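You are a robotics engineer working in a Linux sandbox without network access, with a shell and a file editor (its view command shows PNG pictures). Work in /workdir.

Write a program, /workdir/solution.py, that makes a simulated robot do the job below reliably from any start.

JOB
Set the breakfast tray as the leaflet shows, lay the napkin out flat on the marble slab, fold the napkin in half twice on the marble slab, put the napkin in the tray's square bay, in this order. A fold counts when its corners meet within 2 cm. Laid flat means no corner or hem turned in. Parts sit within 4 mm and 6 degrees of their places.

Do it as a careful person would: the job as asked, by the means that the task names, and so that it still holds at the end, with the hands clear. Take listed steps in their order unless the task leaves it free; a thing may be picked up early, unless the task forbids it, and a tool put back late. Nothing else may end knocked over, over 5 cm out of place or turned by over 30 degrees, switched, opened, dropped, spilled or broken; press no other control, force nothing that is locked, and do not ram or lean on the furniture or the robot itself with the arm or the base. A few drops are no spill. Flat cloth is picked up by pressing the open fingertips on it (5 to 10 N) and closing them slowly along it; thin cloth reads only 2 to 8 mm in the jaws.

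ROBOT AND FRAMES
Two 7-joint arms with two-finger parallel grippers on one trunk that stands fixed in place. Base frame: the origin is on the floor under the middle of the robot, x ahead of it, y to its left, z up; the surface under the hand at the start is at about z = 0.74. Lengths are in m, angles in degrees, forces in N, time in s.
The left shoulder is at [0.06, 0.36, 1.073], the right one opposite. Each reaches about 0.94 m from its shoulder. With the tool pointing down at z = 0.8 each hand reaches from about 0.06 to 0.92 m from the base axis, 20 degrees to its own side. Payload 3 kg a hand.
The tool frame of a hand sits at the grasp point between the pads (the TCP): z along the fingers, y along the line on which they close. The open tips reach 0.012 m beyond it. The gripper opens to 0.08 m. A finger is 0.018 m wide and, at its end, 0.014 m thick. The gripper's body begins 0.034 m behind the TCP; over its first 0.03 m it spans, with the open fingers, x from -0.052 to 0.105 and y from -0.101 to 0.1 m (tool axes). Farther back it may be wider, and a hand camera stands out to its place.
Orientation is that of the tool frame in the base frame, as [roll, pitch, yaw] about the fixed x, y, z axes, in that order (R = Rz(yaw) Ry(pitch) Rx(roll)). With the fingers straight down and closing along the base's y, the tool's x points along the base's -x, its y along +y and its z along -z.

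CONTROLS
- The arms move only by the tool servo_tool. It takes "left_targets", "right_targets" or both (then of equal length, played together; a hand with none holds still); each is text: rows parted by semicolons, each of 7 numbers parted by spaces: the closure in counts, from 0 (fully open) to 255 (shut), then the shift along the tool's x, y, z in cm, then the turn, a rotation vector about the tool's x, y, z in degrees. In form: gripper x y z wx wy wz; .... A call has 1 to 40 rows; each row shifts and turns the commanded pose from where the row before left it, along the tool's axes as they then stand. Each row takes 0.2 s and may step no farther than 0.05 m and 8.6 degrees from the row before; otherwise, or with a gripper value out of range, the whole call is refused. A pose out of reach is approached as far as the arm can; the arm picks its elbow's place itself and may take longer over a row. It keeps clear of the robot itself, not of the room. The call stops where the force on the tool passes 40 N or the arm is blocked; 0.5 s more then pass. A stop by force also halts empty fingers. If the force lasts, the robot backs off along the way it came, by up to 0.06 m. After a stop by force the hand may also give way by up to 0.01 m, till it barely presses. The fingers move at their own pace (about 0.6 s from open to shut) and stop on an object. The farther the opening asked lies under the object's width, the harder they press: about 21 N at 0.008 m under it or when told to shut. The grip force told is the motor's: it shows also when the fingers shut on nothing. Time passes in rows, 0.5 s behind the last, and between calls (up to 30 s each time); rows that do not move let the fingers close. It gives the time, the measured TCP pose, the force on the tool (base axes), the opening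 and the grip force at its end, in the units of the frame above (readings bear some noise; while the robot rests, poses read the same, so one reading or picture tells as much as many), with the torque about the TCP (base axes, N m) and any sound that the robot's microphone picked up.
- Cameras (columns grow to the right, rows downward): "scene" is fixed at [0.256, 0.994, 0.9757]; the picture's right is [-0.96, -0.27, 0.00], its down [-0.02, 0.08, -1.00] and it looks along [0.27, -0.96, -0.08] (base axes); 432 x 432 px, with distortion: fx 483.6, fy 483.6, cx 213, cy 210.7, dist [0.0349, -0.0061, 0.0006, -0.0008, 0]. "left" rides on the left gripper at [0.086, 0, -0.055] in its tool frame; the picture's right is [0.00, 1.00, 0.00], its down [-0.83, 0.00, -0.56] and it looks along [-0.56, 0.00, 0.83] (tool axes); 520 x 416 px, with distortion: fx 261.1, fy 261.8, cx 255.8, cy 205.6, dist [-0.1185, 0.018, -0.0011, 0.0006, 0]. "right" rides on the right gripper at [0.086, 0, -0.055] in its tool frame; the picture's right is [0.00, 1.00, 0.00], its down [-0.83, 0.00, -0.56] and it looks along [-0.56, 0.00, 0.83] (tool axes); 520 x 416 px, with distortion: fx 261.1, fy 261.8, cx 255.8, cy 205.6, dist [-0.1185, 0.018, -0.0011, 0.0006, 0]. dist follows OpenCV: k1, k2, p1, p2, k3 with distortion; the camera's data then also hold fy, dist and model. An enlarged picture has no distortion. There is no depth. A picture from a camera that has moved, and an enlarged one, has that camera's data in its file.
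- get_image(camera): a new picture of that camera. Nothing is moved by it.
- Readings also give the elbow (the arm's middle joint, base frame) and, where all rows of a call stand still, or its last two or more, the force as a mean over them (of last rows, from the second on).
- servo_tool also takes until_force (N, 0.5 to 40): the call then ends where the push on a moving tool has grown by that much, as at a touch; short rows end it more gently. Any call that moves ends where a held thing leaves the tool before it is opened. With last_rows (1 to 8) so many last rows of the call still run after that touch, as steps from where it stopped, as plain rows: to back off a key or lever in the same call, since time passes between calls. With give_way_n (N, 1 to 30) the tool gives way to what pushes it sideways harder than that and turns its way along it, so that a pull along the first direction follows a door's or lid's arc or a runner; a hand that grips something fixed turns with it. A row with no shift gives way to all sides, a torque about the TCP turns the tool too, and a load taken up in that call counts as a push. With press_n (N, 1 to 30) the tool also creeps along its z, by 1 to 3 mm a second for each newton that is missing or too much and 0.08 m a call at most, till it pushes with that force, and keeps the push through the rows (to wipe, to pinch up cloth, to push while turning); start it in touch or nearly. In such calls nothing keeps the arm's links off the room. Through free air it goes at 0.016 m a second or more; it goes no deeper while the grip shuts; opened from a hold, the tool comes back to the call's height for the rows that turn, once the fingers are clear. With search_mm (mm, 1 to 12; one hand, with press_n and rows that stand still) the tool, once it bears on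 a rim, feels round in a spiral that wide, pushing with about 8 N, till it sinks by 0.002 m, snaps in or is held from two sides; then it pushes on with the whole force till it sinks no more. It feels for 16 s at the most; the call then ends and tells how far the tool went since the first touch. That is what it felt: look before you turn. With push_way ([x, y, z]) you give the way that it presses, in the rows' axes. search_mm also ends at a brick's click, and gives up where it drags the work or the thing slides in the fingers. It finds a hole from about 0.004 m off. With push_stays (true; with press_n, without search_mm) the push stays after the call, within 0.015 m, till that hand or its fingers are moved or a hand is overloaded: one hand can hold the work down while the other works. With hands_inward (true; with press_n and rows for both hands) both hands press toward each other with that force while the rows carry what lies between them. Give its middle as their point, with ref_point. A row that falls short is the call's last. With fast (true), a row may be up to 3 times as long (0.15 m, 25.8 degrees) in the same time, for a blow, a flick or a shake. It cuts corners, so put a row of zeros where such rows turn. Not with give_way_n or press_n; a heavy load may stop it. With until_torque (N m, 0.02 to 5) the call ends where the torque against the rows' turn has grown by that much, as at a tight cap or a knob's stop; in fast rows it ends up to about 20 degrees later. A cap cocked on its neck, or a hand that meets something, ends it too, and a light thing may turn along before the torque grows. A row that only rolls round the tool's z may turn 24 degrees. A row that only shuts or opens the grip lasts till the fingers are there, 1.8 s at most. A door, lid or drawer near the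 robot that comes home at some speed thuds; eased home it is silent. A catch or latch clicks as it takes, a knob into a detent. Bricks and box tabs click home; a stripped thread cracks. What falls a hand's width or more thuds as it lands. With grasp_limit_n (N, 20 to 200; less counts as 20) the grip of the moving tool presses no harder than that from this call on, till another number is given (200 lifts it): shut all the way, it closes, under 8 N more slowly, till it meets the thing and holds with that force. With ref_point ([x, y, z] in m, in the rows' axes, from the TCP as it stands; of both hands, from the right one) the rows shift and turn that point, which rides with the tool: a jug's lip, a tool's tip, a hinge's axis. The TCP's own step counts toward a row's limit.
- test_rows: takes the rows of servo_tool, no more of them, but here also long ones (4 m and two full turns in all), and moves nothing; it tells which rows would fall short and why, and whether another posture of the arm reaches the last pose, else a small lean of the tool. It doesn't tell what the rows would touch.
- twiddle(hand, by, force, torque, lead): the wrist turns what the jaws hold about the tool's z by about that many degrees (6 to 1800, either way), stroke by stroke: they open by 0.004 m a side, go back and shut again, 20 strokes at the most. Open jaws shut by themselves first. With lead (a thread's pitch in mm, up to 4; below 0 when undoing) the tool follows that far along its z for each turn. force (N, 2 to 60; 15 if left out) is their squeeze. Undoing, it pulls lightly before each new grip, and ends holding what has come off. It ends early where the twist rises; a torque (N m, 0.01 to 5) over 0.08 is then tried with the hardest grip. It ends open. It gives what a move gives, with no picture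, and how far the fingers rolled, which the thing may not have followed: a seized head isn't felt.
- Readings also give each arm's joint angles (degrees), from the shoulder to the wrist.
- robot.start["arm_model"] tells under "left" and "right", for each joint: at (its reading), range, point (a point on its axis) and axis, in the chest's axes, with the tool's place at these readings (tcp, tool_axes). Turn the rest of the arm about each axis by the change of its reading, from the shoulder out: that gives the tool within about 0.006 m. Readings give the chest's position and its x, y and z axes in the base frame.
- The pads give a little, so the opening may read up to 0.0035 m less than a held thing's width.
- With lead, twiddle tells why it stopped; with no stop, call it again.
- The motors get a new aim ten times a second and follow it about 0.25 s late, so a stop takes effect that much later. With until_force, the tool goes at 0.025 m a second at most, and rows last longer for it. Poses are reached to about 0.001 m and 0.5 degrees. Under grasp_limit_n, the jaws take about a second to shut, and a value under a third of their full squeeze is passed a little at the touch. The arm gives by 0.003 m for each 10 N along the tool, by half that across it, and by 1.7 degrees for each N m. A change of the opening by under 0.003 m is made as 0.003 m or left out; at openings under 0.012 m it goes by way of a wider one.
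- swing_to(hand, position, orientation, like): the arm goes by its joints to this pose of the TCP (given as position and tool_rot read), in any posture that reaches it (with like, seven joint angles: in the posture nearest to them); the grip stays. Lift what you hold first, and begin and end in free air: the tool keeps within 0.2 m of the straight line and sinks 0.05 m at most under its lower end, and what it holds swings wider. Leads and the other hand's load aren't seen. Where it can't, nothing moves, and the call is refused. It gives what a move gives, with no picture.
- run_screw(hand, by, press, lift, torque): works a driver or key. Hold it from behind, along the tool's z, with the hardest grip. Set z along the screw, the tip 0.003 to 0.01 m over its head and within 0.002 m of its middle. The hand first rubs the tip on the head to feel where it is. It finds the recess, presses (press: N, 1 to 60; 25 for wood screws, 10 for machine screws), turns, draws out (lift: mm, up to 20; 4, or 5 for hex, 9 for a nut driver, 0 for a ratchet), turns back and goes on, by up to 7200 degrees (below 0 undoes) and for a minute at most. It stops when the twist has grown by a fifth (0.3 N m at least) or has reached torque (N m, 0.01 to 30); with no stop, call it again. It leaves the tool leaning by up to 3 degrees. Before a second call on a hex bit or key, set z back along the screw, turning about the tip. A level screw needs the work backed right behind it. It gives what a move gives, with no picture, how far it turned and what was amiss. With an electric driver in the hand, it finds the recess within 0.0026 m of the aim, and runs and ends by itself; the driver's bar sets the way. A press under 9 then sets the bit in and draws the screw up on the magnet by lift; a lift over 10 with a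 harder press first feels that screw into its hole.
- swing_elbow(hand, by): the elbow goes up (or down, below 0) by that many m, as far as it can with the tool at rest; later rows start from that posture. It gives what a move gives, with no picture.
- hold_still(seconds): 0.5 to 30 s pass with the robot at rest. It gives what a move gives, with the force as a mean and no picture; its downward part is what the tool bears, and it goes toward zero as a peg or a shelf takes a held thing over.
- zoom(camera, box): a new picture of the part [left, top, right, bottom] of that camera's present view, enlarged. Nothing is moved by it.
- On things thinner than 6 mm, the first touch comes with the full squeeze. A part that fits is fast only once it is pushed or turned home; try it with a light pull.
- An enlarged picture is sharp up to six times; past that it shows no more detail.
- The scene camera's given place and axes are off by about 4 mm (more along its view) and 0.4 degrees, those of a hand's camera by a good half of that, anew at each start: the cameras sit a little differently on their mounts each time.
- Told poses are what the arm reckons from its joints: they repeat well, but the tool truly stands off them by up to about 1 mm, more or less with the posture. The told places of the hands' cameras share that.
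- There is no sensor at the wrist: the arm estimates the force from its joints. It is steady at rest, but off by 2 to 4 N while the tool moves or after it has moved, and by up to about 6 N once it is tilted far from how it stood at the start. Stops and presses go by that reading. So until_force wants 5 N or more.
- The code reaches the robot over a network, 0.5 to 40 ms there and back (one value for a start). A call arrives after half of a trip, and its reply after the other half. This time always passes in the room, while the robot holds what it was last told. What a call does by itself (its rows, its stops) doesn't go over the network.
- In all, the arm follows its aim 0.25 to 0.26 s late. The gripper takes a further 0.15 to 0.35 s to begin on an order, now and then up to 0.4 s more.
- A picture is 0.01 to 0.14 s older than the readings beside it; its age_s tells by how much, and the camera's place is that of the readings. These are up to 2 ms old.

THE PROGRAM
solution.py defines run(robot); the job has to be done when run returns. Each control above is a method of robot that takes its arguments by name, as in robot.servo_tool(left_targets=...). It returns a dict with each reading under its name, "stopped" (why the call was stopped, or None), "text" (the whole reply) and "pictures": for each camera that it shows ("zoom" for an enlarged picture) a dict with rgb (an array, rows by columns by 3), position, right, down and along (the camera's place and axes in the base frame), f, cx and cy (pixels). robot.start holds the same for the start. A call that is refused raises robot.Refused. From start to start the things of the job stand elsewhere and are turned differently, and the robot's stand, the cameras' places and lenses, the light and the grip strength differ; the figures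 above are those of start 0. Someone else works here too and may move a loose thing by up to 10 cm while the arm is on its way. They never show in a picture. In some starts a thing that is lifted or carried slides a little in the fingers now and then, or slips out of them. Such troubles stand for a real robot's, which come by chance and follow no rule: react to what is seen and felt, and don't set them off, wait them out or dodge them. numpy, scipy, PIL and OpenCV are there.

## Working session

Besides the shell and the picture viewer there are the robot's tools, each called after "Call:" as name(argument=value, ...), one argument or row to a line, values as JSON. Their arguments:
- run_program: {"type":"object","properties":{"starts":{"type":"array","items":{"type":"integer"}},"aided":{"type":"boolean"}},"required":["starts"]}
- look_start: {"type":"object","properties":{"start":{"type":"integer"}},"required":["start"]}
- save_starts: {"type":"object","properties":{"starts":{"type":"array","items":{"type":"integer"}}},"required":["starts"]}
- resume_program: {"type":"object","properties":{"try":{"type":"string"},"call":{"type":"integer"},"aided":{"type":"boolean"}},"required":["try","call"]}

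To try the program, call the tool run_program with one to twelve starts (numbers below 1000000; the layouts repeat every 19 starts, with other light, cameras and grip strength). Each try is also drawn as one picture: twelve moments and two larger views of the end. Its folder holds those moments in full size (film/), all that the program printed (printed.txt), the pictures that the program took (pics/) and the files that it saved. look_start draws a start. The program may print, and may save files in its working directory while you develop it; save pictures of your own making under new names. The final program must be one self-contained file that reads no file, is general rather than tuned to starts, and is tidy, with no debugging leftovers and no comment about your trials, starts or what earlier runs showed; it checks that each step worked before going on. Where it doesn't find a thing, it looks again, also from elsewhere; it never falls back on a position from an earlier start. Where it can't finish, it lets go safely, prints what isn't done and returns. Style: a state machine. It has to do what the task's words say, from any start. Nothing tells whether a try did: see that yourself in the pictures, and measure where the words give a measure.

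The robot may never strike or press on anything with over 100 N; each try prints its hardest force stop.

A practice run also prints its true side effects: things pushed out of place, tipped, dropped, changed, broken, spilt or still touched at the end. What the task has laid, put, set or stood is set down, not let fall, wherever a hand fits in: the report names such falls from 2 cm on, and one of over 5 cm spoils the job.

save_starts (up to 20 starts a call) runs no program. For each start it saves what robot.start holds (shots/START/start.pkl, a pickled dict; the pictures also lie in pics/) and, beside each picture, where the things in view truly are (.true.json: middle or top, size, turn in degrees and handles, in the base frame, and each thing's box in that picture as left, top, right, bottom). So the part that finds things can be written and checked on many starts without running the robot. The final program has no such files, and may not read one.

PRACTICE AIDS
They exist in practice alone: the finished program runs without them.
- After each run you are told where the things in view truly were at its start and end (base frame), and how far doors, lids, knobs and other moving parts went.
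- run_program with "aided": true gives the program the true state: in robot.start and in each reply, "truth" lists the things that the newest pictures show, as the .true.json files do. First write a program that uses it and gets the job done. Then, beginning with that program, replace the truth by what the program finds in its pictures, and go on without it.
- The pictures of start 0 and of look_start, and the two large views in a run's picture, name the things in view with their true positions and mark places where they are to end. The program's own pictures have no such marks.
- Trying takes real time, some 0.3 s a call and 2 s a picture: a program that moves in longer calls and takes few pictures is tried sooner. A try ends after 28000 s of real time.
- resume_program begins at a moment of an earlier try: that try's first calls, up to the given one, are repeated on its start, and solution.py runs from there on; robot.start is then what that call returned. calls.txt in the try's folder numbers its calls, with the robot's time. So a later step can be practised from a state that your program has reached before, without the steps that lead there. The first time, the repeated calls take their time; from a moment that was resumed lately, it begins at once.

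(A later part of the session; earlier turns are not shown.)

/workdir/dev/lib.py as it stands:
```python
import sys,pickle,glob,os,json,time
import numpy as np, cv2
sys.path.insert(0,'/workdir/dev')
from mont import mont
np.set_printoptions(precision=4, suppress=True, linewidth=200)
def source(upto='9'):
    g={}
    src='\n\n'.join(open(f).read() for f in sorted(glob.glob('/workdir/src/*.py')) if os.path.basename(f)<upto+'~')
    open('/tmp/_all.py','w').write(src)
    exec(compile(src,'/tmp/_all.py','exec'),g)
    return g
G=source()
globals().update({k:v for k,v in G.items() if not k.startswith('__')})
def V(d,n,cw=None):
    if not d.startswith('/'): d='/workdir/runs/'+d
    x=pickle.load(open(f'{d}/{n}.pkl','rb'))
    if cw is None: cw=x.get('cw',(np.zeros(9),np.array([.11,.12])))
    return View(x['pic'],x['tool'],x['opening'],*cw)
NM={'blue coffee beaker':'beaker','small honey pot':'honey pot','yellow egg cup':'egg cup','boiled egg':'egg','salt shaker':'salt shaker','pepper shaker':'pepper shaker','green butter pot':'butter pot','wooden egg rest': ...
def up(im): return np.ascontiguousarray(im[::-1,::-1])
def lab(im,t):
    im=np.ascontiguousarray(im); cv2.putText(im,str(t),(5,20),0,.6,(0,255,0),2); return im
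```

```bash
cd /workdir && ls && ls src dev && wc -l src/*.py && cat src/10_base.py
```

```text
dev
pics
runs
shots
solution.py
src
start0
view
dev:
base0.py
build.py
cal010.pkl
devlog.py
ed.py
h_cloth.py
lib.py
mont.py
rep.py
see.py
summ.py
t_cal.py
t_close.py
t_conf.py
t_corner.py
t_down.py
t_hover.py
t_inhand.py
t_layouts.py
t_leaf0.py
t_leaf1.py
t_out.py
t_parts0.py
t_parts1.py
t_parts2.py
t_prof.py
t_stance.py
t_tray0.py
t_tray1.py
t_tray2.py
x_fold.py
x_hand.py

src:
10_base.py
20_calib.py
25_outlines.py
30_parts.py
40_room.py
50_tray.py
90_job.py
  357 src/10_base.py
   69 src/20_calib.py
   95 src/25_outlines.py
  135 src/30_parts.py
  189 src/40_room.py
  334 src/50_tray.py
   69 src/90_job.py
 1248 total
"""Sets the breakfast tray, lays the napkin flat, folds it twice and puts it in the tray's bay."""
import collections
import copy

import cv2
import numpy as np
from scipy import ndimage, optimize
from scipy.spatial.transform import Rotation

TABLE = 0.74
UP = np.array([0.0, 0.0, 1.0])
HANDS = ("left", "right")
SIDE = {"left": 1, "right": -1}
OTHER = {"left": "right", "right": "left"}
SHOULDER = {"left": np.array([0.06, 0.36]), "right": np.array([0.06, -0.36])}
WRIST_RANGE = {"left": (-195, 105), "right": (-105, 195)}
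OPEN = 0.08
TIP = 0.012
CAMERA_AT = np.array([0.0855, 0.0, -0.054])
CAMERA_PITCH = 34.0


class Trouble(Exception):
    """A step did not work out."""


# ---------------------------------------------------------------- geometry

def unit(degrees):
    a = np.radians(degrees)
    return np.stack([np.cos(a), np.sin(a)], -1)


def bearing(v):
    v = np.asarray(v)
    return np.degrees(np.arctan2(v[..., 1], v[..., 0]))


def wrap(degrees, period=360.0):
    return (degrees + period / 2) % period - period / 2


def norm(v):
    return np.linalg.norm(v, axis=-1)


def lift(xy, z):
    xy = np.asarray(xy, float)[..., :2]
    return np.concatenate([xy, np.broadcast_to(z, xy.shape[:-1])[..., None]], -1)


def to_world(frame, points):
    """Points given in a planar frame (x, y, heading) as points of the base frame."""
    points = np.array(points, float)
    points[..., :2] = frame[:2] + points[..., :1] * unit(frame[2]) + points[..., 1:2] * unit(frame[2] + 90)
    return points


def to_frame(frame, points):
    points = np.array(points, float)
    d = points[..., :2] - frame[:2]
    points[..., :2] = np.stack([d @ unit(frame[2]), d @ unit(frame[2] + 90)], -1)
    return points


def turned(v, about, degrees):
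    return Rotation.from_rotvec(np.multiply(about, degrees), degrees=True).apply(v)


def pose(xy, z, yaw, pitch=0.0, lean=(0.0, 0.0)):
    """A tool pose as (x, y, z, yaw, tilt about x, tilt about y).

    Yaw is the way the camera faces. Pitch tilts the wrist that way, about the closing line; lean tilts it
    toward a direction of the base frame, by the vector's length in degrees.
    """
    toward = pitch * unit(yaw) + lean
    return np.array([xy[0], xy[1], z, yaw, -toward[1], toward[0]], float)


def shifted(p, dx=0.0, dy=0.0, dz=0.0):
    return p + [dx, dy, dz, 0, 0, 0]


def at_height(p, z):
    return shifted(p, dz=z - p[2])


def axes(p):
    tilt = Rotation.from_rotvec([p[4], p[5], 0], degrees=True)
    return (tilt * Rotation.from_euler("z", p[3], degrees=True)).as_matrix() @ np.diag([-1.0, 1.0, -1.0])


def pose_from(position, rot, near_yaw):
    matrix = Rotation.from_euler("xyz", rot, degrees=True).as_matrix()
    up = -matrix[:, 2]
    axis = np.cross([0, 0, 1], up)
    tilt = axis / max(norm(axis), 1e-9) * np.arccos(np.clip(up[2], -1, 1))
    yaw = bearing(-(Rotation.from_rotvec(-tilt).as_matrix() @ matrix)[:, 0])
    return np.array([*position, near_yaw + wrap(yaw - near_yaw), *np.degrees(tilt[:2])])


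def viewpoint(target, distance, yaw, slant=0.0):
    """The pose whose camera looks at a table point from that far, slanted from straight down."""
    p = pose((0, 0), 0, yaw, CAMERA_PITCH - slant)
    back = np.array([*(-np.sin(np.radians(slant)) * unit(yaw)), np.cos(np.radians(slant))])
    p[:3] = lift(target, TABLE) + distance * back - axes(p) @ CAMERA_AT
    return p


def wrist_allows(hand, p):
    low, high = WRIST_RANGE[hand]
    return low <= p[3] - bearing(p[:2] - SHOULDER[hand]) <= high


# ---------------------------------------------------------------- pictures

def box_points(x, y, z):
    return np.array([[a, b, c] for a in x for b in y for c in z])


class View:
    """A picture of a hand camera with its place, corrected by that camera's calibration.

    Its tones are the logs of red over green and of green over blue, both zero on marble, and of the brightness.
    """

    def __init__(self, picture, tool, opening, correction, white):
        self.rgb, self.white = picture["rgb"], white
        self.size = np.array(self.rgb.shape[1::-1])
        self.focal = np.array([picture["f"], picture.get("fy", picture["f"])])
        self.middle = np.array([picture["cx"], picture["cy"]])
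        self.dist = np.array(picture.get("dist", np.zeros(5)), float)
        self.told_position = np.array(picture["position"], float)
        self.told_axes = np.array([picture["right"], picture["down"], picture["along"]], float).T
        self.tool, self.opening, self.floor = tool, opening, 0.0
        self.correct(correction)
        self.free = self._unhidden()
        log = np.log(cv2.GaussianBlur(self.rgb.astype(np.float32), (0, 0), 0.9) + 8)
        red, green, blue = np.moveaxis(log, -1, 0)
        self.tones = np.float32(np.stack([red - green - white[0], green - blue - white[1], log.mean(-1)], -1))

    def correct(self, correction):
        """Applies a shift and a turn of the camera on its mount, and a shift in the base frame."""
        self.correction = correction
        self.position = self.told_position + self.told_axes @ correction[:3] + correction[6:]
        self.axes = self.told_axes @ Rotation.from_rotvec(correction[3:6]).as_matrix()

    def project(self, points):
        d = np.float32((np.asarray(points) - self.position) @ self.axes)
        depth = np.maximum(d[..., 2], 1e-3)
        x, y = np.clip(d[..., 0] / depth, -2, 2), np.clip(d[..., 1] / depth, -2, 2)
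        k1, k2, p1, p2, _ = self.dist.tolist()
        r2 = x * x + y * y
        k = 1 + k1 * r2 + k2 * r2 * r2
        bent = [x * k + 2 * p1 * x * y + p2 * (r2 + 2 * x * x), y * k + p1 * (r2 + 2 * y * y) + 2 * p2 * x * y]
        return np.stack(bent, -1) * self.focal + self.middle

    def ground(self, pixels, z=TABLE):
        """Where the rays of these pixels meet the level z."""
        flat = ((np.asarray(pixels, float) - self.middle) / self.focal).reshape(-1, 1, 2)
        rays = lift(cv2.undistortPoints(flat, np.eye(3), self.dist)[:, 0], 1.0) @ self.axes.T
        return (self.position + rays * ((z - self.position[2]) / rays[:, 2:]))[:, :2]

    def _unhidden(self):
        """The pixels that the hand's own fingers and body leave free."""
        free = np.ones(self.rgb.shape[:2], np.uint8)
        gap = self.opening / 2
        blocks = [box_points((-0.03, 0.022), (y, y + 0.04), (-0.04, -0.032)) for y in np.arange(-0.1, 0.09, 0.04)]
        for s in (-1, 1):
            pad = box_points((-0.011, 0.011), (s * (gap - 0.002), s * (gap + 0.016)), (-0.009, 0.014))
            root = box_points((-0.012, 0.012), (s * (gap + 0.004), s * (gap + 0.028)), (-0.04, -0.026))
            blocks += [pad, np.vstack([pad[::2], root])]
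        for block in blocks:
            self._hide(free, self.tool[:3] + block @ axes(self.tool).T)
        free[[0, -1]] = free[:, [0, -1]] = 0
        return free

    def _hide(self, free, points):
        cv2.fillConvexPoly(free, cv2.convexHull(np.round(self.project(points)).astype(np.int32)), 0)

    def behind(self, bodies, floor=0.0):
        """The same view without what lies under the floor, or what these bodies, each given by its points, cover."""
        view = copy.copy(self)
        view.free, view.floor = self.free.copy(), floor
        for points in bodies:
            self._hide(view.free, points)
        return view

    def sample(self, image, pixels, border=cv2.BORDER_REPLICATE):
        flat = np.asarray(pixels, np.float32).reshape(-1, 2)
        padded = np.pad(flat, ((0, -len(flat) % 512), (0, 0))).reshape(-1, 512, 2)
        values = cv2.remap(image, padded, None, cv2.INTER_LINEAR, borderMode=border)
        return values.reshape(-1, *image.shape[2:])[:len(flat)].reshape(*pixels.shape[:-1], *image.shape[2:])

    def sees(self, pixels):
        return self.sample(self.free, pixels, cv2.BORDER_CONSTANT) > 0

    def tones_at(self, points):
        """The tones at these points, and which of the points are in sight."""
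        pixels = self.project(points)
        return self.sample(self.tones, pixels), self.sees(pixels) & (points[..., 2] > self.floor)

    def contrast(self, points, normals, reach, sharp=False):
        """How plainly an edge shows across each point, from 0 to 1, and which of the points are in sight.

        With sharp, what goes on changing outside the edge, as in soft shade or in print, does not count.
        """
        weights = np.float32([2.5, 2.0, 1.0])
        (inner, seen), (outer, seen_too) = (self.tones_at(points + s * reach * normals) for s in (-1, 1))
        step = norm((inner - outer) * weights)
        noise = norm((self.tones_at(points + 3 * reach * normals)[0] - outer) * weights) if sharp else 0.0
        return (step - noise) / (step + noise + 0.15), seen & seen_too


def make_grid(low, high, step):
    x, y = (np.arange(a, b + step / 2, step) for a, b in zip(low, high))
    return np.stack(np.meshgrid(x, y, indexing="ij"), -1)


# ---------------------------------------------------------------- the arms

def counts(opening):
    return int(round(np.clip(255 * (1 - opening / OPEN), 0, 255)))


class Arms:
    """Moves the hands to poses of the base frame and takes their pictures."""

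    def __init__(self, robot):
        self.robot = robot
        self.reading = robot.start
        self.aim = {hand: np.zeros(6) for hand in HANDS}
        self.aim = {hand: self.measured(hand) for hand in HANDS}
        self.closure = {hand: counts(self.opening(hand)) for hand in HANDS}
        self.correction = {hand: np.zeros(9) for hand in HANDS}
        self.white = {hand: np.array([0.11, 0.12]) for hand in HANDS}
        self.lens = {}

    def measured(self, hand):
        return pose_from(self.reading[hand + "_position"], self.reading[hand + "_tool_rot"], self.aim[hand][3])

    def opening(self, hand):
        return self.reading[hand + "_grip_width"]

    def force(self, hand):
        return np.array(self.reading.get(hand + "_mean force", self.reading[hand + "_force"]))

    def _track(self, paths, step, turn):
        """The poses, row by row, that take each hand through its waypoints in step with the other."""
        tracks = {hand: [self.aim[hand]] for hand in paths}
        for goals in zip(*paths.values()):
            spans = [goal - track[-1] for goal, track in zip(goals, tracks.values())]
            n = max(max(norm(s[:3]) / step, np.hypot(s[3], norm(s[4:])) * 1.15 / turn) for s in spans)
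            n = max(1, int(np.ceil(n - 1e-6)))
            for span, track in zip(spans, tracks.values()):
                start = track[-1]
                track += [start + span * (i + 1) / n for i in range(n)]
        return tracks

    def _rows(self, hand, track):
        rows = []
        for a, b in zip(track, track[1:]):
            shift = axes(a).T @ (b[:3] - a[:3]) * 100
            turn = Rotation.from_matrix(axes(a).T @ axes(b)).as_rotvec(degrees=True)
            rows.append(f"{self.closure[hand]} " + " ".join(f"{v:.4f}" for v in (*shift, *turn)))
        return rows

    def _servo(self, rows, **options):
        self.reading = self.robot.servo_tool(**{h + "_targets": ";".join(r) for h, r in rows.items()}, **options)
        return self.reading["stopped"]

    def move_both(self, paths, step=0.045, turn=8.4, settle=0, **options):
        """Runs the waypoints of one hand or both. Tells why the move ended early, or None."""
        tracks = self._track(paths, step, turn)
        tracks = {hand: track + [track[-1]] * settle for hand, track in tracks.items()}
        for first in range(0, len(next(iter(tracks.values()))) - 1, 40):
            part = {hand: track[first:first + 41] for hand, track in tracks.items()}
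            stopped = self._servo({hand: self._rows(hand, track) for hand, track in part.items()}, **options)
            for hand, track in part.items():
                self.aim[hand] = track[-1]
                miss = self.measured(hand) - track[-1]
                if stopped or norm(miss[:3]) > 0.003 or norm(miss[3:]) > 1.5:
                    self.aim[hand] = self.measured(hand)
                if not stopped and (norm(miss[:3]) > 0.012 or norm(miss[3:]) > 5):
                    stopped = "fell short"
                    print("SHORT", hand, miss, track[-1], [l for l in self.reading["text"].split("\n") if "reach" in l or hand + "_joint" in l])  #dev
            if stopped:
                return stopped
        return None

    def move(self, hand, *waypoints, **options):
        return self.move_both({hand: waypoints}, **options)

    def contorted(self, hand):
        joints = self.reading[hand + "_joint angles"]
        print("  joints", hand, joints)  #dev
        return max(abs(joints[2]), abs(joints[4])) > 75

    def swing(self, hand, goal):
        """Goes to the goal by the joints, into the posture that the arm began with."""
        rot = Rotation.from_matrix(axes(goal)).as_euler("xyz", degrees=True)
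        try:
            self.reading = self.robot.swing_to(hand=hand, position=goal[:3].tolist(), orientation=rot.tolist(),
                                               like=list(self.robot.start[hand + "_joint angles"]))
        except self.robot.Refused as refusal:
            raise Trouble(f"the {hand} arm finds no way back") from refusal
        self.aim[hand] = goal.copy()
        self.aim[hand] = self.measured(hand)
        print("  SWING", hand, self.aim[hand], self.reading[hand + "_joint angles"])  #dev

    def home_in(self, hand, goal, tolerance=0.0006):
        """Takes out what a free hand's measured pose still lacks of the goal."""
        for _ in range(3):
            miss = goal - self.measured(hand)
            if norm(miss[:3]) < tolerance and norm(miss[3:]) < 0.6:
                break
            if self.move(hand, self.aim[hand] + miss, settle=1):
                return
        self.aim[hand] = goal.copy()

    def reaches(self, paths):
        """Whether the arms can follow these waypoints from where they are."""
        if not all(wrist_allows(hand, p) for hand, path in paths.items() for p in path):
            return False
        tracks = self._track(paths, 0.15, 30)
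        rows = {hand + "_targets": ";".join(self._rows(hand, track)) for hand, track in tracks.items()}
        try:
            return "fall short" not in self.robot.test_rows(**rows)["text"]
        except self.robot.Refused:
            return False

    def set_opening(self, hand, opening):
        """The opening that the next move goes to."""
        self.closure[hand] = counts(opening)

    def grip(self, hand, *openings, **options):
        self.set_opening(hand, openings[-1])
        return self._servo({hand: [f"{counts(w)} 0 0 0 0 0 0" for w in openings]}, **options)

    def look(self, hand):
        picture = self.robot.get_image(camera=hand)["pictures"][hand]
        return View(picture, self.measured(hand), self.opening(hand), self.correction[hand], self.white[hand])

    def zoom(self, hand, points):
        """An enlarged picture that takes in these points, as far as the camera sees them."""
        whole = self.lens.get(hand) or self.look(hand)
        self.lens[hand] = whole
        tool = self.measured(hand)
        in_tool = (np.reshape(points, (-1, 3)) - tool[:3]) @ axes(tool)
        pixels = whole.project(whole.tool[:3] + in_tool @ axes(whole.tool).T)
        low, high = np.clip(pixels.min(0), 0, whole.size), np.clip(pixels.max(0), 0, whole.size)
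        span = whole.size * np.clip(np.max((high - low) / whole.size), 0.17, 1.0)
        corner = np.clip((low + high - span) / 2, 0, whole.size - span)
        box = [int(v) for v in (*corner, *(corner + span))]
        picture = self.robot.zoom(camera=hand, box=box)["pictures"]["zoom"]
        return View(picture, tool, self.opening(hand), self.correction[hand], self.white[hand])
```

```bash
cd /workdir && cat dev/h_cloth.py dev/x_fold.py dev/see.py dev/build.py; ls runs/018_start2 runs/017_start1
```

```text
class H:
    """dev harness: room from truth"""
    def __init__(s, robot):
        if 'left_position' not in robot.start:
            robot.start = robot.hold_still(seconds=0.5)
        s.r = robot; s.cell = Cell(robot); s.a = s.cell.arms; s.room = s.cell.room
        for h in HANDS:
            if s.a.reading[h + '_gripper_force'] > 5: s.a.closure[h] = 255
        T = {t['name']: t for t in robot.get_image(camera='scene')['truth']}
        if 'marble slab' in T: S = T['marble slab'].get('top') or T['marble slab']['centre']
        elif 'breakfast tray' in T: S = np.add(T['breakfast tray']['centre'][:2], [.007, .346])
        else: S = np.add(T["tray's square bay"].get('top') or T["tray's square bay"]['centre'], [.074, .346, 0])
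        s.S = np.array(S[:2]); r = s.room
        r.slab = np.array([*s.S, 0.]); r.tray = r.slab + [-.007, -.346, 0]
        if 'breakfast leaflet' in T:
            a = T['breakfast leaflet']['yaw'] + 90
            r.leaflet = np.array([*(np.array(T['breakfast leaflet']['centre'][:2]) - .094 * unit(a)), a])
        else: r.leaflet = r.slab + [.15, .03, 0]
        r.chart(); s.n = 0
        print('S', s.S, 'leaflet', r.leaflet)
    def nap(s, tag=''):
        x = int(213 - 483.6 * ((np.array([*(s.S - [.05, .1]), .78]) - [.256, .994, .976]) @ [.96, .27, 0]) / 1.1)
        r = s.r.zoom(camera='scene', box=[max(x - 110, 0), 150, min(x + 110, 432), 330])
        cv2.imwrite(f's{s.n:02d}_{tag}.png', r['pictures']['zoom']['rgb'][..., ::-1]); s.n += 1
        for t in r.get('truth', []):
            if t['name'] == 'napkin':
                s.t = t; print('NAP', tag, t['own_corners'], t['lies_open'], t['top_z']); return np.array(t['own_corners'])
    def shot(s, hand, tag):
        v = s.a.look(hand); keep(f'v{s.n:02d}_{tag}', v); s.n += 1; return v
    def top(s, tag, hand='right', at=None):
        s.a.move(hand, at_height(s.a.aim[hand], max(s.a.aim[hand][2], .9)))
        s.a.set_opening(hand, OPEN)
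        s.a.move(hand, viewpoint(s.S + [-.05, 0] if at is None else at, .40, 0, 12), settle=2)
        return s.shot(hand, tag)
    def away(s, hand):
        s.a.move(hand, at_height(s.a.aim[hand], max(s.a.aim[hand][2], .95)), Cell.parking(hand))
    def pinch(s, hand, p, w=0.04, F=7):
        a = s.a; a.set_opening(hand, w)
        a.move(hand, at_height(a.aim[hand], max(a.aim[hand][2], .84)), at_height(p, .84), at_height(p, .775), settle=2)
        a.move(hand, at_height(p, .745), step=.004, until_force=5)
        z = a.measured(hand)[2]
        a.grip(hand, w, w, .014, 0, press_n=F)
        a.aim[hand] = a.measured(hand)
        a.move(hand, at_height(p, z + .008), settle=1)
        print('PINCH', hand, p, 'z %.4f' % z, a.opening(hand), a.reading['stopped'])
        return a.opening(hand) > .001
    def both(s, L, R, **k):
        st = s.a.move_both({'left': L, 'right': R}, **k)
        print('  both', s.a.measured('left'), s.a.measured('right'), s.a.force('left'), s.a.force('right'), s.a.opening('left'), s.a.opening('right'), (st or '')[:80])
        return st
def run(robot):
    h = H(robot); a = h.a; S = h.S
    h.away('right')
    C = h.nap('flat')
    o = np.argsort(C[:, 0]); near = C[o[:2]]; far = C[o[2:]]
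    NL, NR = near[np.argsort(-near[:, 1])][:, :2]; FL, FR = far[np.argsort(-far[:, 1])][:, :2]
    if S[0] > .57:   # near -> far with diagonal scoops
        for hand, c, sgn in (('left', NL, 1), ('right', NR, -1)):
            d = (C[:, :2].mean(0) - c); d /= norm(d)
            yaw = bearing(d) - 90 * sgn
            h.pinch(hand, pose(c + .012 * d, 0, yaw, 0, -3 * d))
        h.nap('held'); h.shot('left', 'held')
        u = (FL + FR - NL - NR); u /= norm(u); v = np.array([-u[1], u[0]]); yaw0 = bearing(u)
        L0, R0 = a.aim['left'].copy(), a.aim['right'].copy()
        d = .09
        h.both([shifted(L0, *(-d * u), .03)], [shifted(R0, *(-d * u), .03)], step=.02, settle=2)
        C2 = h.nap('drag'); far = C2[o[2:]]; FL, FR = far[np.argsort(-far[:, 1])][:, :2]
        paths = {}
        for hand, p0, c, sgn in (('left', a.aim['left'], FL, 1), ('right', a.aim['right'], FR, -1)):
            end = c - sgn * v * .005 - u * .003
            paths[hand] = [pose(p0[:2] + (end - p0[:2]) * t, .762 + z, yaw0 + sgn * (-135 + 90 * t)) for t, z in ((.2, .09), (.5, .15), (.75, .085), (.9, .035), (1, .004))]
        h.both(paths['left'][:2], paths['right'][:2], step=.025, settle=2); h.nap('mid'); h.shot('left', 'mid')
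        h.both(paths['left'][2:4], paths['right'][2:4], step=.02, settle=2); h.nap('late'); h.shot('left', 'late')
        h.both(paths['left'][4:], paths['right'][4:], step=.01, settle=2); h.nap('end'); h.shot('left', 'end')
        out = {'left': (u + v) * .707, 'right': (u - v) * .707}
    else:            # far -> near, closing along y
        u = (FL + FR - NL - NR); u /= norm(u); v = np.array([-u[1], u[0]]); yaw0 = bearing(u)
        for hand, c, sgn in (('left', FL, 1), ('right', FR, -1)):
            h.pinch(hand, pose(c - sgn * v * .012 - u * .004, 0, yaw0, -10, 3 * sgn * v))
        h.nap('held'); h.shot('left', 'held')
        paths = {}
        for hand, p0, c, sgn in (('left', a.aim['left'], NL, 1), ('right', a.aim['right'], NR, -1)):
            end = c - sgn * v * .008 + u * .003
            paths[hand] = [pose(p0[:2] + (end - p0[:2]) * t, .762 + z, yaw0) for t, z in ((.15, .06), (.5, .14), (.75, .08), (.9, .035), (1, .004))]
        h.both(paths['left'][:2], paths['right'][:2], step=.025, settle=2); h.nap('mid'); h.shot('left', 'mid')
        h.both(paths['left'][2:4], paths['right'][2:4], step=.02, settle=2); h.nap('late'); h.shot('left', 'late')
        h.both(paths['left'][4:], paths['right'][4:], step=.01, settle=2); h.nap('end'); h.shot('left', 'end')
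        out = {'left': v, 'right': -v}
    for hd in HANDS: a.set_opening(hd, .02)
    h.both([a.aim['left']], [a.aim['right']], settle=1); h.nap('open'); h.shot('left', 'open')
    h.both(*[[shifted(a.aim[hd], *(.03 * out[hd])), shifted(a.aim[hd], *(.035 * out[hd]), .08)] for hd in HANDS], step=.01)
    h.away('left'); h.top('fold1'); h.nap('fold1')
import sys; sys.path.insert(0,'/workdir/dev')
from lib import *
# usage: see.py cols scale run[:glob] ...
cols=int(sys.argv[1]); sc=float(sys.argv[2]); ims=[]
for a in sys.argv[3:]:
    d,_,g=a.partition(':'); 
    for d in sorted(glob.glob('/workdir/runs/'+d+('*' if d.endswith('_') else ''))):
        fs=[f for gg in (g or '[sv][0-9][0-9]_*').split(',') for f in glob.glob(f'{d}/{gg}')]
        for f in sorted(fs,key=lambda f:os.path.basename(f)[1:]):
            n=os.path.basename(f)[:-4]
            im=cv2.imread(f)[...,::-1] if f.endswith('png') else up(V(d,n).rgb)
            im=cv2.resize(im,(int(520*sc),int(416*sc)),interpolation=cv2.INTER_AREA)
            ims.append(lab(im,d.split('start')[-1]+' '+n))
mont(ims,cols,'/workdir/view/a.png')
import glob,sys,re
parts=[open(f).read().rstrip()+'\n' for f in sorted(glob.glob('/workdir/src/*.py'))]
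src='\n\n'.join(parts)
if 'final' in sys.argv:
    src=''.join(l for l in src.splitlines(True) if not l.rstrip().endswith('#dev'))
else:
    for extra in sys.argv[1:]: src+='\n\n'+open(extra).read()
    src+='\n\n'+open('/workdir/dev/devlog.py').read()
compile(src,'solution.py','exec')
open('/workdir/solution.py','w').write(src)
print(len(src.splitlines()),'lines')
runs/017_start1:
calls.txt
film
film.png
log.txt
pics
printed.txt
s00_flat.png
s01_held.png
s03_drag.png
s04_mid.png
s06_late.png
s08_end.png
s10_open.png
s13_fold1.png
solution.py
v02_held.pkl
v05_mid.pkl
v07_late.pkl
v09_end.pkl
v11_open.pkl
v12_fold1.pkl

runs/018_start2:
calls.txt
film
film.png
log.txt
pics
printed.txt
s00_flat.png
s01_held.png
s03_mid.png
s05_late.png
s07_end.png
s09_open.png
s12_fold1.png
solution.py
v02_held.pkl
v04_mid.pkl
v06_late.pkl
v08_end.pkl
v10_open.pkl
v11_fold1.pkl
```

```bash
cd /workdir && python3 dev/see.py 4 0.8 018_start2 && cat runs/018_start2/log.txt | cut -c1-260; cat src/40_room.py src/90_job.py
```

```text
S [ 0.545 -0.06 ] leaflet [ 0.732  -0.0566  1.    ]
NAP flat [[0.669, 0.093, 0.751], [0.349, 0.112, 0.741], [0.331, -0.212, 0.746], [0.643, -0.216, 0.748]] 1.0 0.751
PINCH left [ 0.6646  0.0812  0.     -2.0842 -3.3617 -9.8843] z 0.7555 0.0018 None
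PINCH right [  0.6394  -0.2039   0.      -2.0842   2.6343 -10.1025] z 0.7556 0.0003 None
NAP held [[0.671, 0.081, 0.756], [0.349, 0.112, 0.741], [0.335, -0.214, 0.745], [0.646, -0.204, 0.75]] 0.96 0.756
  both [ 0.5075  0.0924  0.9015 -2.0999 -0.0963  0.1036] [ 0.4863 -0.2045  0.8995 -2.2     0.1999 -0.0077] [ 1.93  0.18 -0.26] [ 3.06 -1.98  0.58] 0.0018 0.0003 
NAP mid [[0.514, 0.092, 0.898], [0.338, 0.111, 0.741], [0.34, -0.212, 0.746], [0.491, -0.205, 0.888]] 0.54 0.902
  both [ 0.383   0.1006  0.7966 -2.1    -0.1999  0.0073] [ 0.3644 -0.2039  0.7951 -2.1     0.1999 -0.0073] [ 2.14 -2.04 -0.1 ] [ 1.95 -0.01  1.3 ] 0.0018 0.0003 
NAP late [[0.389, 0.1, 0.793], [0.336, 0.112, 0.741], [0.34, -0.212, 0.746], [0.369, -0.204, 0.783]] 0.46 0.797
  both [ 0.3514  0.1026  0.766  -2.1    -0.1999  0.0073] [ 0.3336 -0.2036  0.764  -2.2     0.1999 -0.0077] [ 0.57 -2.24  0.64] [ 2.85 -0.27  2.68] 0.0018 0.0003 
NAP end [[0.358, 0.102, 0.762], [0.322, 0.114, 0.741], [0.334, -0.209, 0.74], [0.339, -0.204, 0.752]] 0.46 0.767
  both [ 0.3514  0.1026  0.766  -2.1    -0.1999  0.0073] [ 0.3336 -0.2036  0.764  -2.2     0.1999 -0.0077] [ 0.35 -1.    0.4 ] [ 2.   -2.36  1.27] 0.0196 0.0203 
NAP open [[0.349, 0.096, 0.768], [0.322, 0.114, 0.741], [0.334, -0.208, 0.744], [0.353, -0.197, 0.761]] 0.46 0.768
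  both [ 0.3525  0.1379  0.846  -2.2    -0.1999  0.0077] [ 0.3329 -0.239   0.8436 -2.2     0.2998 -0.0115] [ 2.1 -1.8 -1.5] [ 2.3 -2.3 -0.6] 0.0196 0.0203 
NAP fold1 [[0.345, 0.101, 0.771], [0.322, 0.114, 0.741], [0.334, -0.208, 0.744], [0.353, -0.198, 0.761]] 0.46 0.771
# ---------------------------------------------------------------- the room and the way through it

def box_skin(x, y, z, gap=0.011):
    ticks = [np.linspace(*side, int(abs(side[1] - side[0]) / gap) + 2) for side in (x, y, z)]
    points = np.stack(np.meshgrid(*ticks, indexing="ij"), -1)
    inner = np.zeros(points.shape[:3], bool)
    inner[1:-1, 1:-1, 1:-1] = True
    return points[~inner]


PALM = np.concatenate([box_skin((-0.027, 0.027), (-0.102, 0.102), (-0.065, -0.034), 0.008),
                       box_skin((-0.033, 0.033), (-0.102, 0.102), (-0.11, -0.065)),
                       box_skin((-0.053, -0.027), (-0.018, 0.018), (-0.085, -0.046), 0.008),
                       box_skin((0.075, 0.112), (-0.015, 0.015), (-0.09, -0.05), 0.008),
                       box_skin((0.03, 0.075), (-0.006, 0.006), (-0.1, -0.068)),
                       box_skin((-0.055, 0.055), (-0.095, 0.095), (-0.16, -0.11), 0.02),
                       box_skin((-0.06, 0.06), (-0.06, 0.06), (-0.28, -0.16), 0.02)])


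def hand_points(opening):
    """The skin of a hand in its tool frame."""
    finger = np.concatenate([box_skin((-0.009, 0.009), (0, 0.015), (-0.01, TIP), 0.008),
                             box_skin((-0.011, 0.011), (0, 0.022), (-0.023, -0.01), 0.008),
                             box_skin((-0.012, 0.012), (0, 0.028), (-0.034, -0.023), 0.008)]) + [0, opening / 2, 0]
    return np.concatenate([PALM, finger, finger * [1, -1, 1]])


def arm_strain(hand, p):
    """Zero where the arm is at ease in this pose; it grows as the arm is stretched or folded, to 1 at its limit."""
    stretch = norm(p[:3] - 0.21 * axes(p)[:, 2] - lift(SHOULDER[hand], 1.073))
    folded = norm(p[:2] - 0.3 * axes(p)[:2, 2] - SHOULDER[hand])
    return max((stretch - 0.72) / 0.08, (0.38 - folded) / 0.13, 0.0)


class Room:
    """Where the things stand, and the heights that a hand has to stay above."""

    CELL = 0.0025
    LOW, HIGH = np.array([0.1, -0.9]), np.array([1.15, 0.9])
    MARGINS = (0.003, 0.006, 0.01, 0.015, 0.022)
    WALL = 0.393

    def __init__(self):
        self.slab = self.tray = self.leaflet = None
        self.parts = {}
        self.napkin, self.napkin_height = np.zeros((0, 2)), 0.055
        self.grid = make_grid(self.LOW, self.HIGH, self.CELL)
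        self.relief = {}

    def on_slab(self, x=0.0, y=0.0):
        return to_world(self.slab, [x, y])

    def cells(self, points):
        index = np.round((points[..., :2] - self.LOW) / self.CELL).astype(int)
        return tuple(np.clip(index[..., i], 0, self.grid.shape[i] - 1) for i in (0, 1))

    def under_leaflet(self, points, margin=0.0):
        x, y = np.moveaxis(to_frame(self.leaflet, points[..., :2]), -1, 0)
        return (x > -margin) & (x < LEAFLET_DEPTH + margin) & (np.abs(y) < LEAFLET_WIDTH / 2 + margin)

    def chart(self, without=()):
        """Draws the heights anew, leaving out the named things."""
        top = np.full(self.grid.shape[:2], TABLE, np.float32)

        def raise_to(where, z):
            np.maximum(top, np.where(where, z, 0), out=top)

        x, y = np.moveaxis(to_frame(self.slab, self.grid), -1, 0)
        beside = (y > 0.475) | (y < -0.49)
        raise_to(beside & (x > -0.2), TABLE + 0.075)
        raise_to(beside & (x > 0.1), np.minimum(TABLE + (x - 0.1) * 1.88, 1.01))
        x, y = np.moveaxis(to_frame(self.leaflet, self.grid), -1, 0)
        raise_to(self.under_leaflet(self.grid), TABLE + np.minimum(x / LEAFLET_RISE[0], LEAFLET_FACE) * LEAFLET_RISE[2])
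        x, y = np.abs(np.moveaxis(to_frame(self.tray, self.grid), -1, 0))
        on_tray = (x < TRAY[0] / 2) & (y < TRAY[1] / 2)
        in_bay = np.abs(to_frame(self.tray, self.grid) - BAY).max(-1) < BAY_SIDE / 2
        raise_to(on_tray, np.where(in_bay, TRAY_FLOOR, DECK))
        raise_to(on_tray & (x > TRAY[0] / 2 - 0.01) & (y < 0.042), 0.773)
        if "napkin" not in without:
            cloth = np.zeros(top.shape, np.uint8)
            cloth[self.cells(self.napkin)] = 1
            raise_to(cv2.dilate(cloth, np.ones((3, 3))) > 0, TABLE + self.napkin_height)
        for name, (foot, axis) in self.parts.items():
            if name not in without:
                shape = SHAPES[name]
                along = np.linspace(0, shape.height, 12)
                for h, r in zip(along, shape.radius_at(along)):
                    centre = foot + axis * h
                    patch = tuple(slice(max(i - 13, 0), i + 14) for i in self.cells(centre))
                    disc = norm(self.grid[patch] - centre[:2]) < r + 0.001
                    top[patch] = np.maximum(top[patch], disc * (centre[2] + r * norm(axis[:2])))
        for margin in self.MARGINS:
            size = 2 * round(margin / self.CELL) + 1
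            self.relief[margin] = cv2.dilate(top, cv2.getStructuringElement(cv2.MORPH_ELLIPSE, (size, size)))

    def headroom(self, p, skin, margin):
        """How far a hand's skin at this pose is above whatever lies within that margin of it."""
        points = p[:3] + skin @ axes(p).T
        return np.min(points[:, 2] - self.relief[margin][self.cells(points)])

    def off_wall(self, p, skin):
        return self.slab[0] + self.WALL - p[0] - np.max(skin @ axes(p)[0])

    def clearance(self, p, skin):
        """The widest of the margins that the hand keeps at this pose."""
        return next((m for m in self.MARGINS[::-1]
                     if self.off_wall(p, skin) > m and self.headroom(p, skin, m) > min(m, 0.004)), 0.0)

    def routes(self, start, goal, skin, floor):
        """Ways from one pose to another that skim over everything, the lowest and shortest first."""
        middle = (start + goal) / 2
        vias = [[]] + [[np.append(self.on_slab(x, y), middle[2:])] for x in (-0.17, -0.08, 0.0, 0.08)
                       for y in to_frame(self.slab, middle[:2])[1] + np.array([-0.1, 0.0, 0.1])]
        vias += [[np.append(middle[:2], start[2:])], [np.append(middle[:2], goal[2:])]]
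        found = []
        for via in vias:
            track = [start]
            for a, b in zip([start, *via], [*via, goal]):
                n = int(max(norm((b - a)[:2]) / 0.023, norm((b - a)[3:]) / 7)) + 1
                track += list(np.linspace(a, b, n + 1)[1:])
            track = np.array(track)
            gaps = [self.off_wall(p, skin) for p in track]
            if min(gaps) < min(0.015, gaps[0], gaps[-1]) - 0.001:
                continue
            need = np.array([p[2] - self.headroom(p, skin, 0.022) + 0.011 for p in track])
            need = ndimage.maximum_filter1d(np.maximum(need, floor), 3)
            run = np.append(0, np.cumsum(norm(np.diff(track[:, :2], axis=0)) + 1e-4))
            need[[0, -1]] = np.maximum(need[[0, -1]], [start[2], goal[2]])
            track[:, 2] = np.max(need - 0.8 * np.abs(run - run[:, None]), 1)
            if floor > TABLE + 0.11:
                track[:, 2] = np.maximum(track[:, 2], np.linspace(start[2], goal[2], len(track)))
            cost = np.sum(track[:, 2] - floor + 0.012)
            found.append((cost, [track[0], *track, track[-1], goal] if track[0, 2] > start[2] + 0.004 else [*track[1:], goal]))
        return [path for _, path in sorted(found, key=lambda item: item[0])]


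class Cell:
    """The arms in the room: moves that keep clear of things, and looks at them."""

    CRUISE = TABLE + 0.13

    def __init__(self, robot):
        self.arms, self.room = Arms(robot), Room()

    @staticmethod
    def parking(hand):
        return pose((0.42, 0.56 * SIDE[hand]), 1.07, 0)

    def travel(self, hand, goal, skin=None, floor=CRUISE):
        """Takes a hand to the goal over everything charted. False where the arm has no way there."""
        arms = self.arms
        if not wrist_allows(hand, goal):
            return False
        if skin is None:
            skin = hand_points(max(arms.opening(hand), OPEN * (1 - arms.closure[hand] / 255)))
        for path in self.room.routes(arms.aim[hand], goal, skin, floor)[:4]:
            stride, highest = max(3, len(path) // 10), np.argmax([p[2] for p in path])
            if arms.reaches({hand: path[highest % stride:-1:stride] + [goal]}):
                stopped = arms.move(hand, *path, step=0.03, settle=2)
                if stopped:
                    raise Trouble(f"the {hand} hand was stopped on its way ({stopped})")
                return True
        return False

    def park(self, hand):
        """Takes the hand out of the way and the arm to its usual posture."""
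        arms, goal = self.arms, self.parking(hand)
        if norm((arms.aim[hand] - goal)[:3]) > 0.02:
            self.room.chart()
            if not self.travel(hand, goal):
                arms.move(hand, at_height(arms.aim[hand], 1.05))
                arms.swing(hand, goal)
            elif arms.contorted(hand):
                arms.swing(hand, goal)

    def view(self, hand, target, distance, yaw, slant):
        """A picture of the target from about that direction, or None where the arm cannot get there."""
        self.park(OTHER[hand])
        self.arms.set_opening(hand, OPEN)
        for nearer, flatter, turn in ((1, 0, 0), (1, 12, 0), (0.85, 20, 0), (0.85, 12, 25), (0.85, 12, -25)):
            p = viewpoint(target, distance * nearer, yaw + turn, slant + flatter)
            if self.room.clearance(p, hand_points(OPEN)) > 0.02 and self.travel(hand, p):
                return self.arms.look(hand)
        return None

    def views(self, hand, *spots):
        """Pictures of slab places, each given as x, y, distance, yaw and slant."""
        views = [self.view(hand, self.room.on_slab(x, y), *way) for x, y, *way in spots]
        return [view for view in views if view]
# ---------------------------------------------------------------- the job

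class Job:
    def __init__(self, robot):
        self.cell = Cell(robot)
        self.arms, self.room = self.cell.arms, self.cell.room
        self.setter = TraySetter(self.cell)

    def find_slab(self):
        arms, room = self.arms, self.room
        arms.move_both({hand: [at_height(arms.aim[hand], 1.08), Cell.parking(hand)] for hand in HANDS})
        arms.move("right", viewpoint((0.56, -0.1), 0.5, 0, 16), settle=2)
        views = [arms.look("right")]
        room.slab, score = fit_outline(views, slab_edges(), np.array([0.57, 0.0, 0.0]), 0.2, 6)
        room.tray, tray_score = fit_outline(views, tray_edges(0.015), np.append(room.on_slab(0, -0.35), 0), 0.12, 30)
        arms.move("right", viewpoint(room.on_slab(0.02, 0), 0.45, 10, 30), settle=2)
        views.append(arms.look("right"))
        room.leaflet, leaflet_score = fit_outline(views, leaflet_edges(), np.append(room.on_slab(0.16, 0), 0), 0.14, 15)
        print("slab", room.slab, score, room.tray, tray_score, room.leaflet, leaflet_score)  #dev
        room.chart()
        grid = to_world(room.slab * [1, 1, 0], make_grid((-0.2, -0.22), (0.12, 0.22), 0.001))
        for hand in ("right", "left"):
            s = -SIDE[hand]
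            vs = self.cell.views(hand, (-0.05, 0, 0.4, 20 * s, 8), (-0.05, 0, 0.3, 100 * s, 25), (-0.08, 0, 0.36, 170 * s, 10),
                                 (-0.02, 0, 0.27, 60 * s, 15))
            arms.correction[hand] = calibrate(vs, grid)
            arms.white[hand] = marble_tint(vs, grid[::4, ::4])
            print("calib", hand, len(vs), arms.correction[hand], arms.white[hand])  #dev
            if hand == "right":
                for v in views:
                    v.correct(arms.correction[hand])
                room.slab = fit_outline(views, slab_edges(), room.slab, 0.012, 1)[0]
                room.tray = fit_outline(views, tray_edges(0.008), room.tray, 0.012, 2)[0]
                room.leaflet = fit_outline(views, leaflet_edges(), room.leaflet, 0.012, 2)[0]
                g = to_world(room.slab, make_grid((-0.24, -0.26), (0.2, 0.26), 0.002))
                tones, seen = vs[0].tones_at(lift(g, TABLE))
                red = (redness(tones) > 0.15) & seen & ~room.under_leaflet(g)
                red = cv2.morphologyEx(red.astype(np.uint8), cv2.MORPH_CLOSE, cv2.getStructuringElement(cv2.MORPH_ELLIPSE, (17, 17)))
                labels, n = ndimage.label(red)
                room.napkin = g[ndimage.binary_fill_holes(labels == 1 + np.argmax(np.bincount(labels.ravel())[1:]))]
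                room.chart()


def run(robot):
    job = Job(robot)
    job.find_slab()
    setter = job.setter
    setter.survey()
    for attempt in range(14):
        name = next((n for n in ORDER if n not in setter.seated), None)
        print(name, job.arms.reading["clock"])  #dev
        try:
            if name is None:
                setter.check_tray()
                if len(setter.seated) == len(ORDER):
                    break
                setter.survey()
                continue
            setter.set_part(name)
        except Trouble as trouble:
            print("TROUBLE", trouble)
            if setter.held and setter.holds(*setter.held[:2]):
                setter.put_aside()
            setter.held = None
            setter.check_tray()
            setter.survey()
    job.room.chart()
    job.cell.park("right")
    print("END", job.arms.reading["clock"], setter.seated)
```

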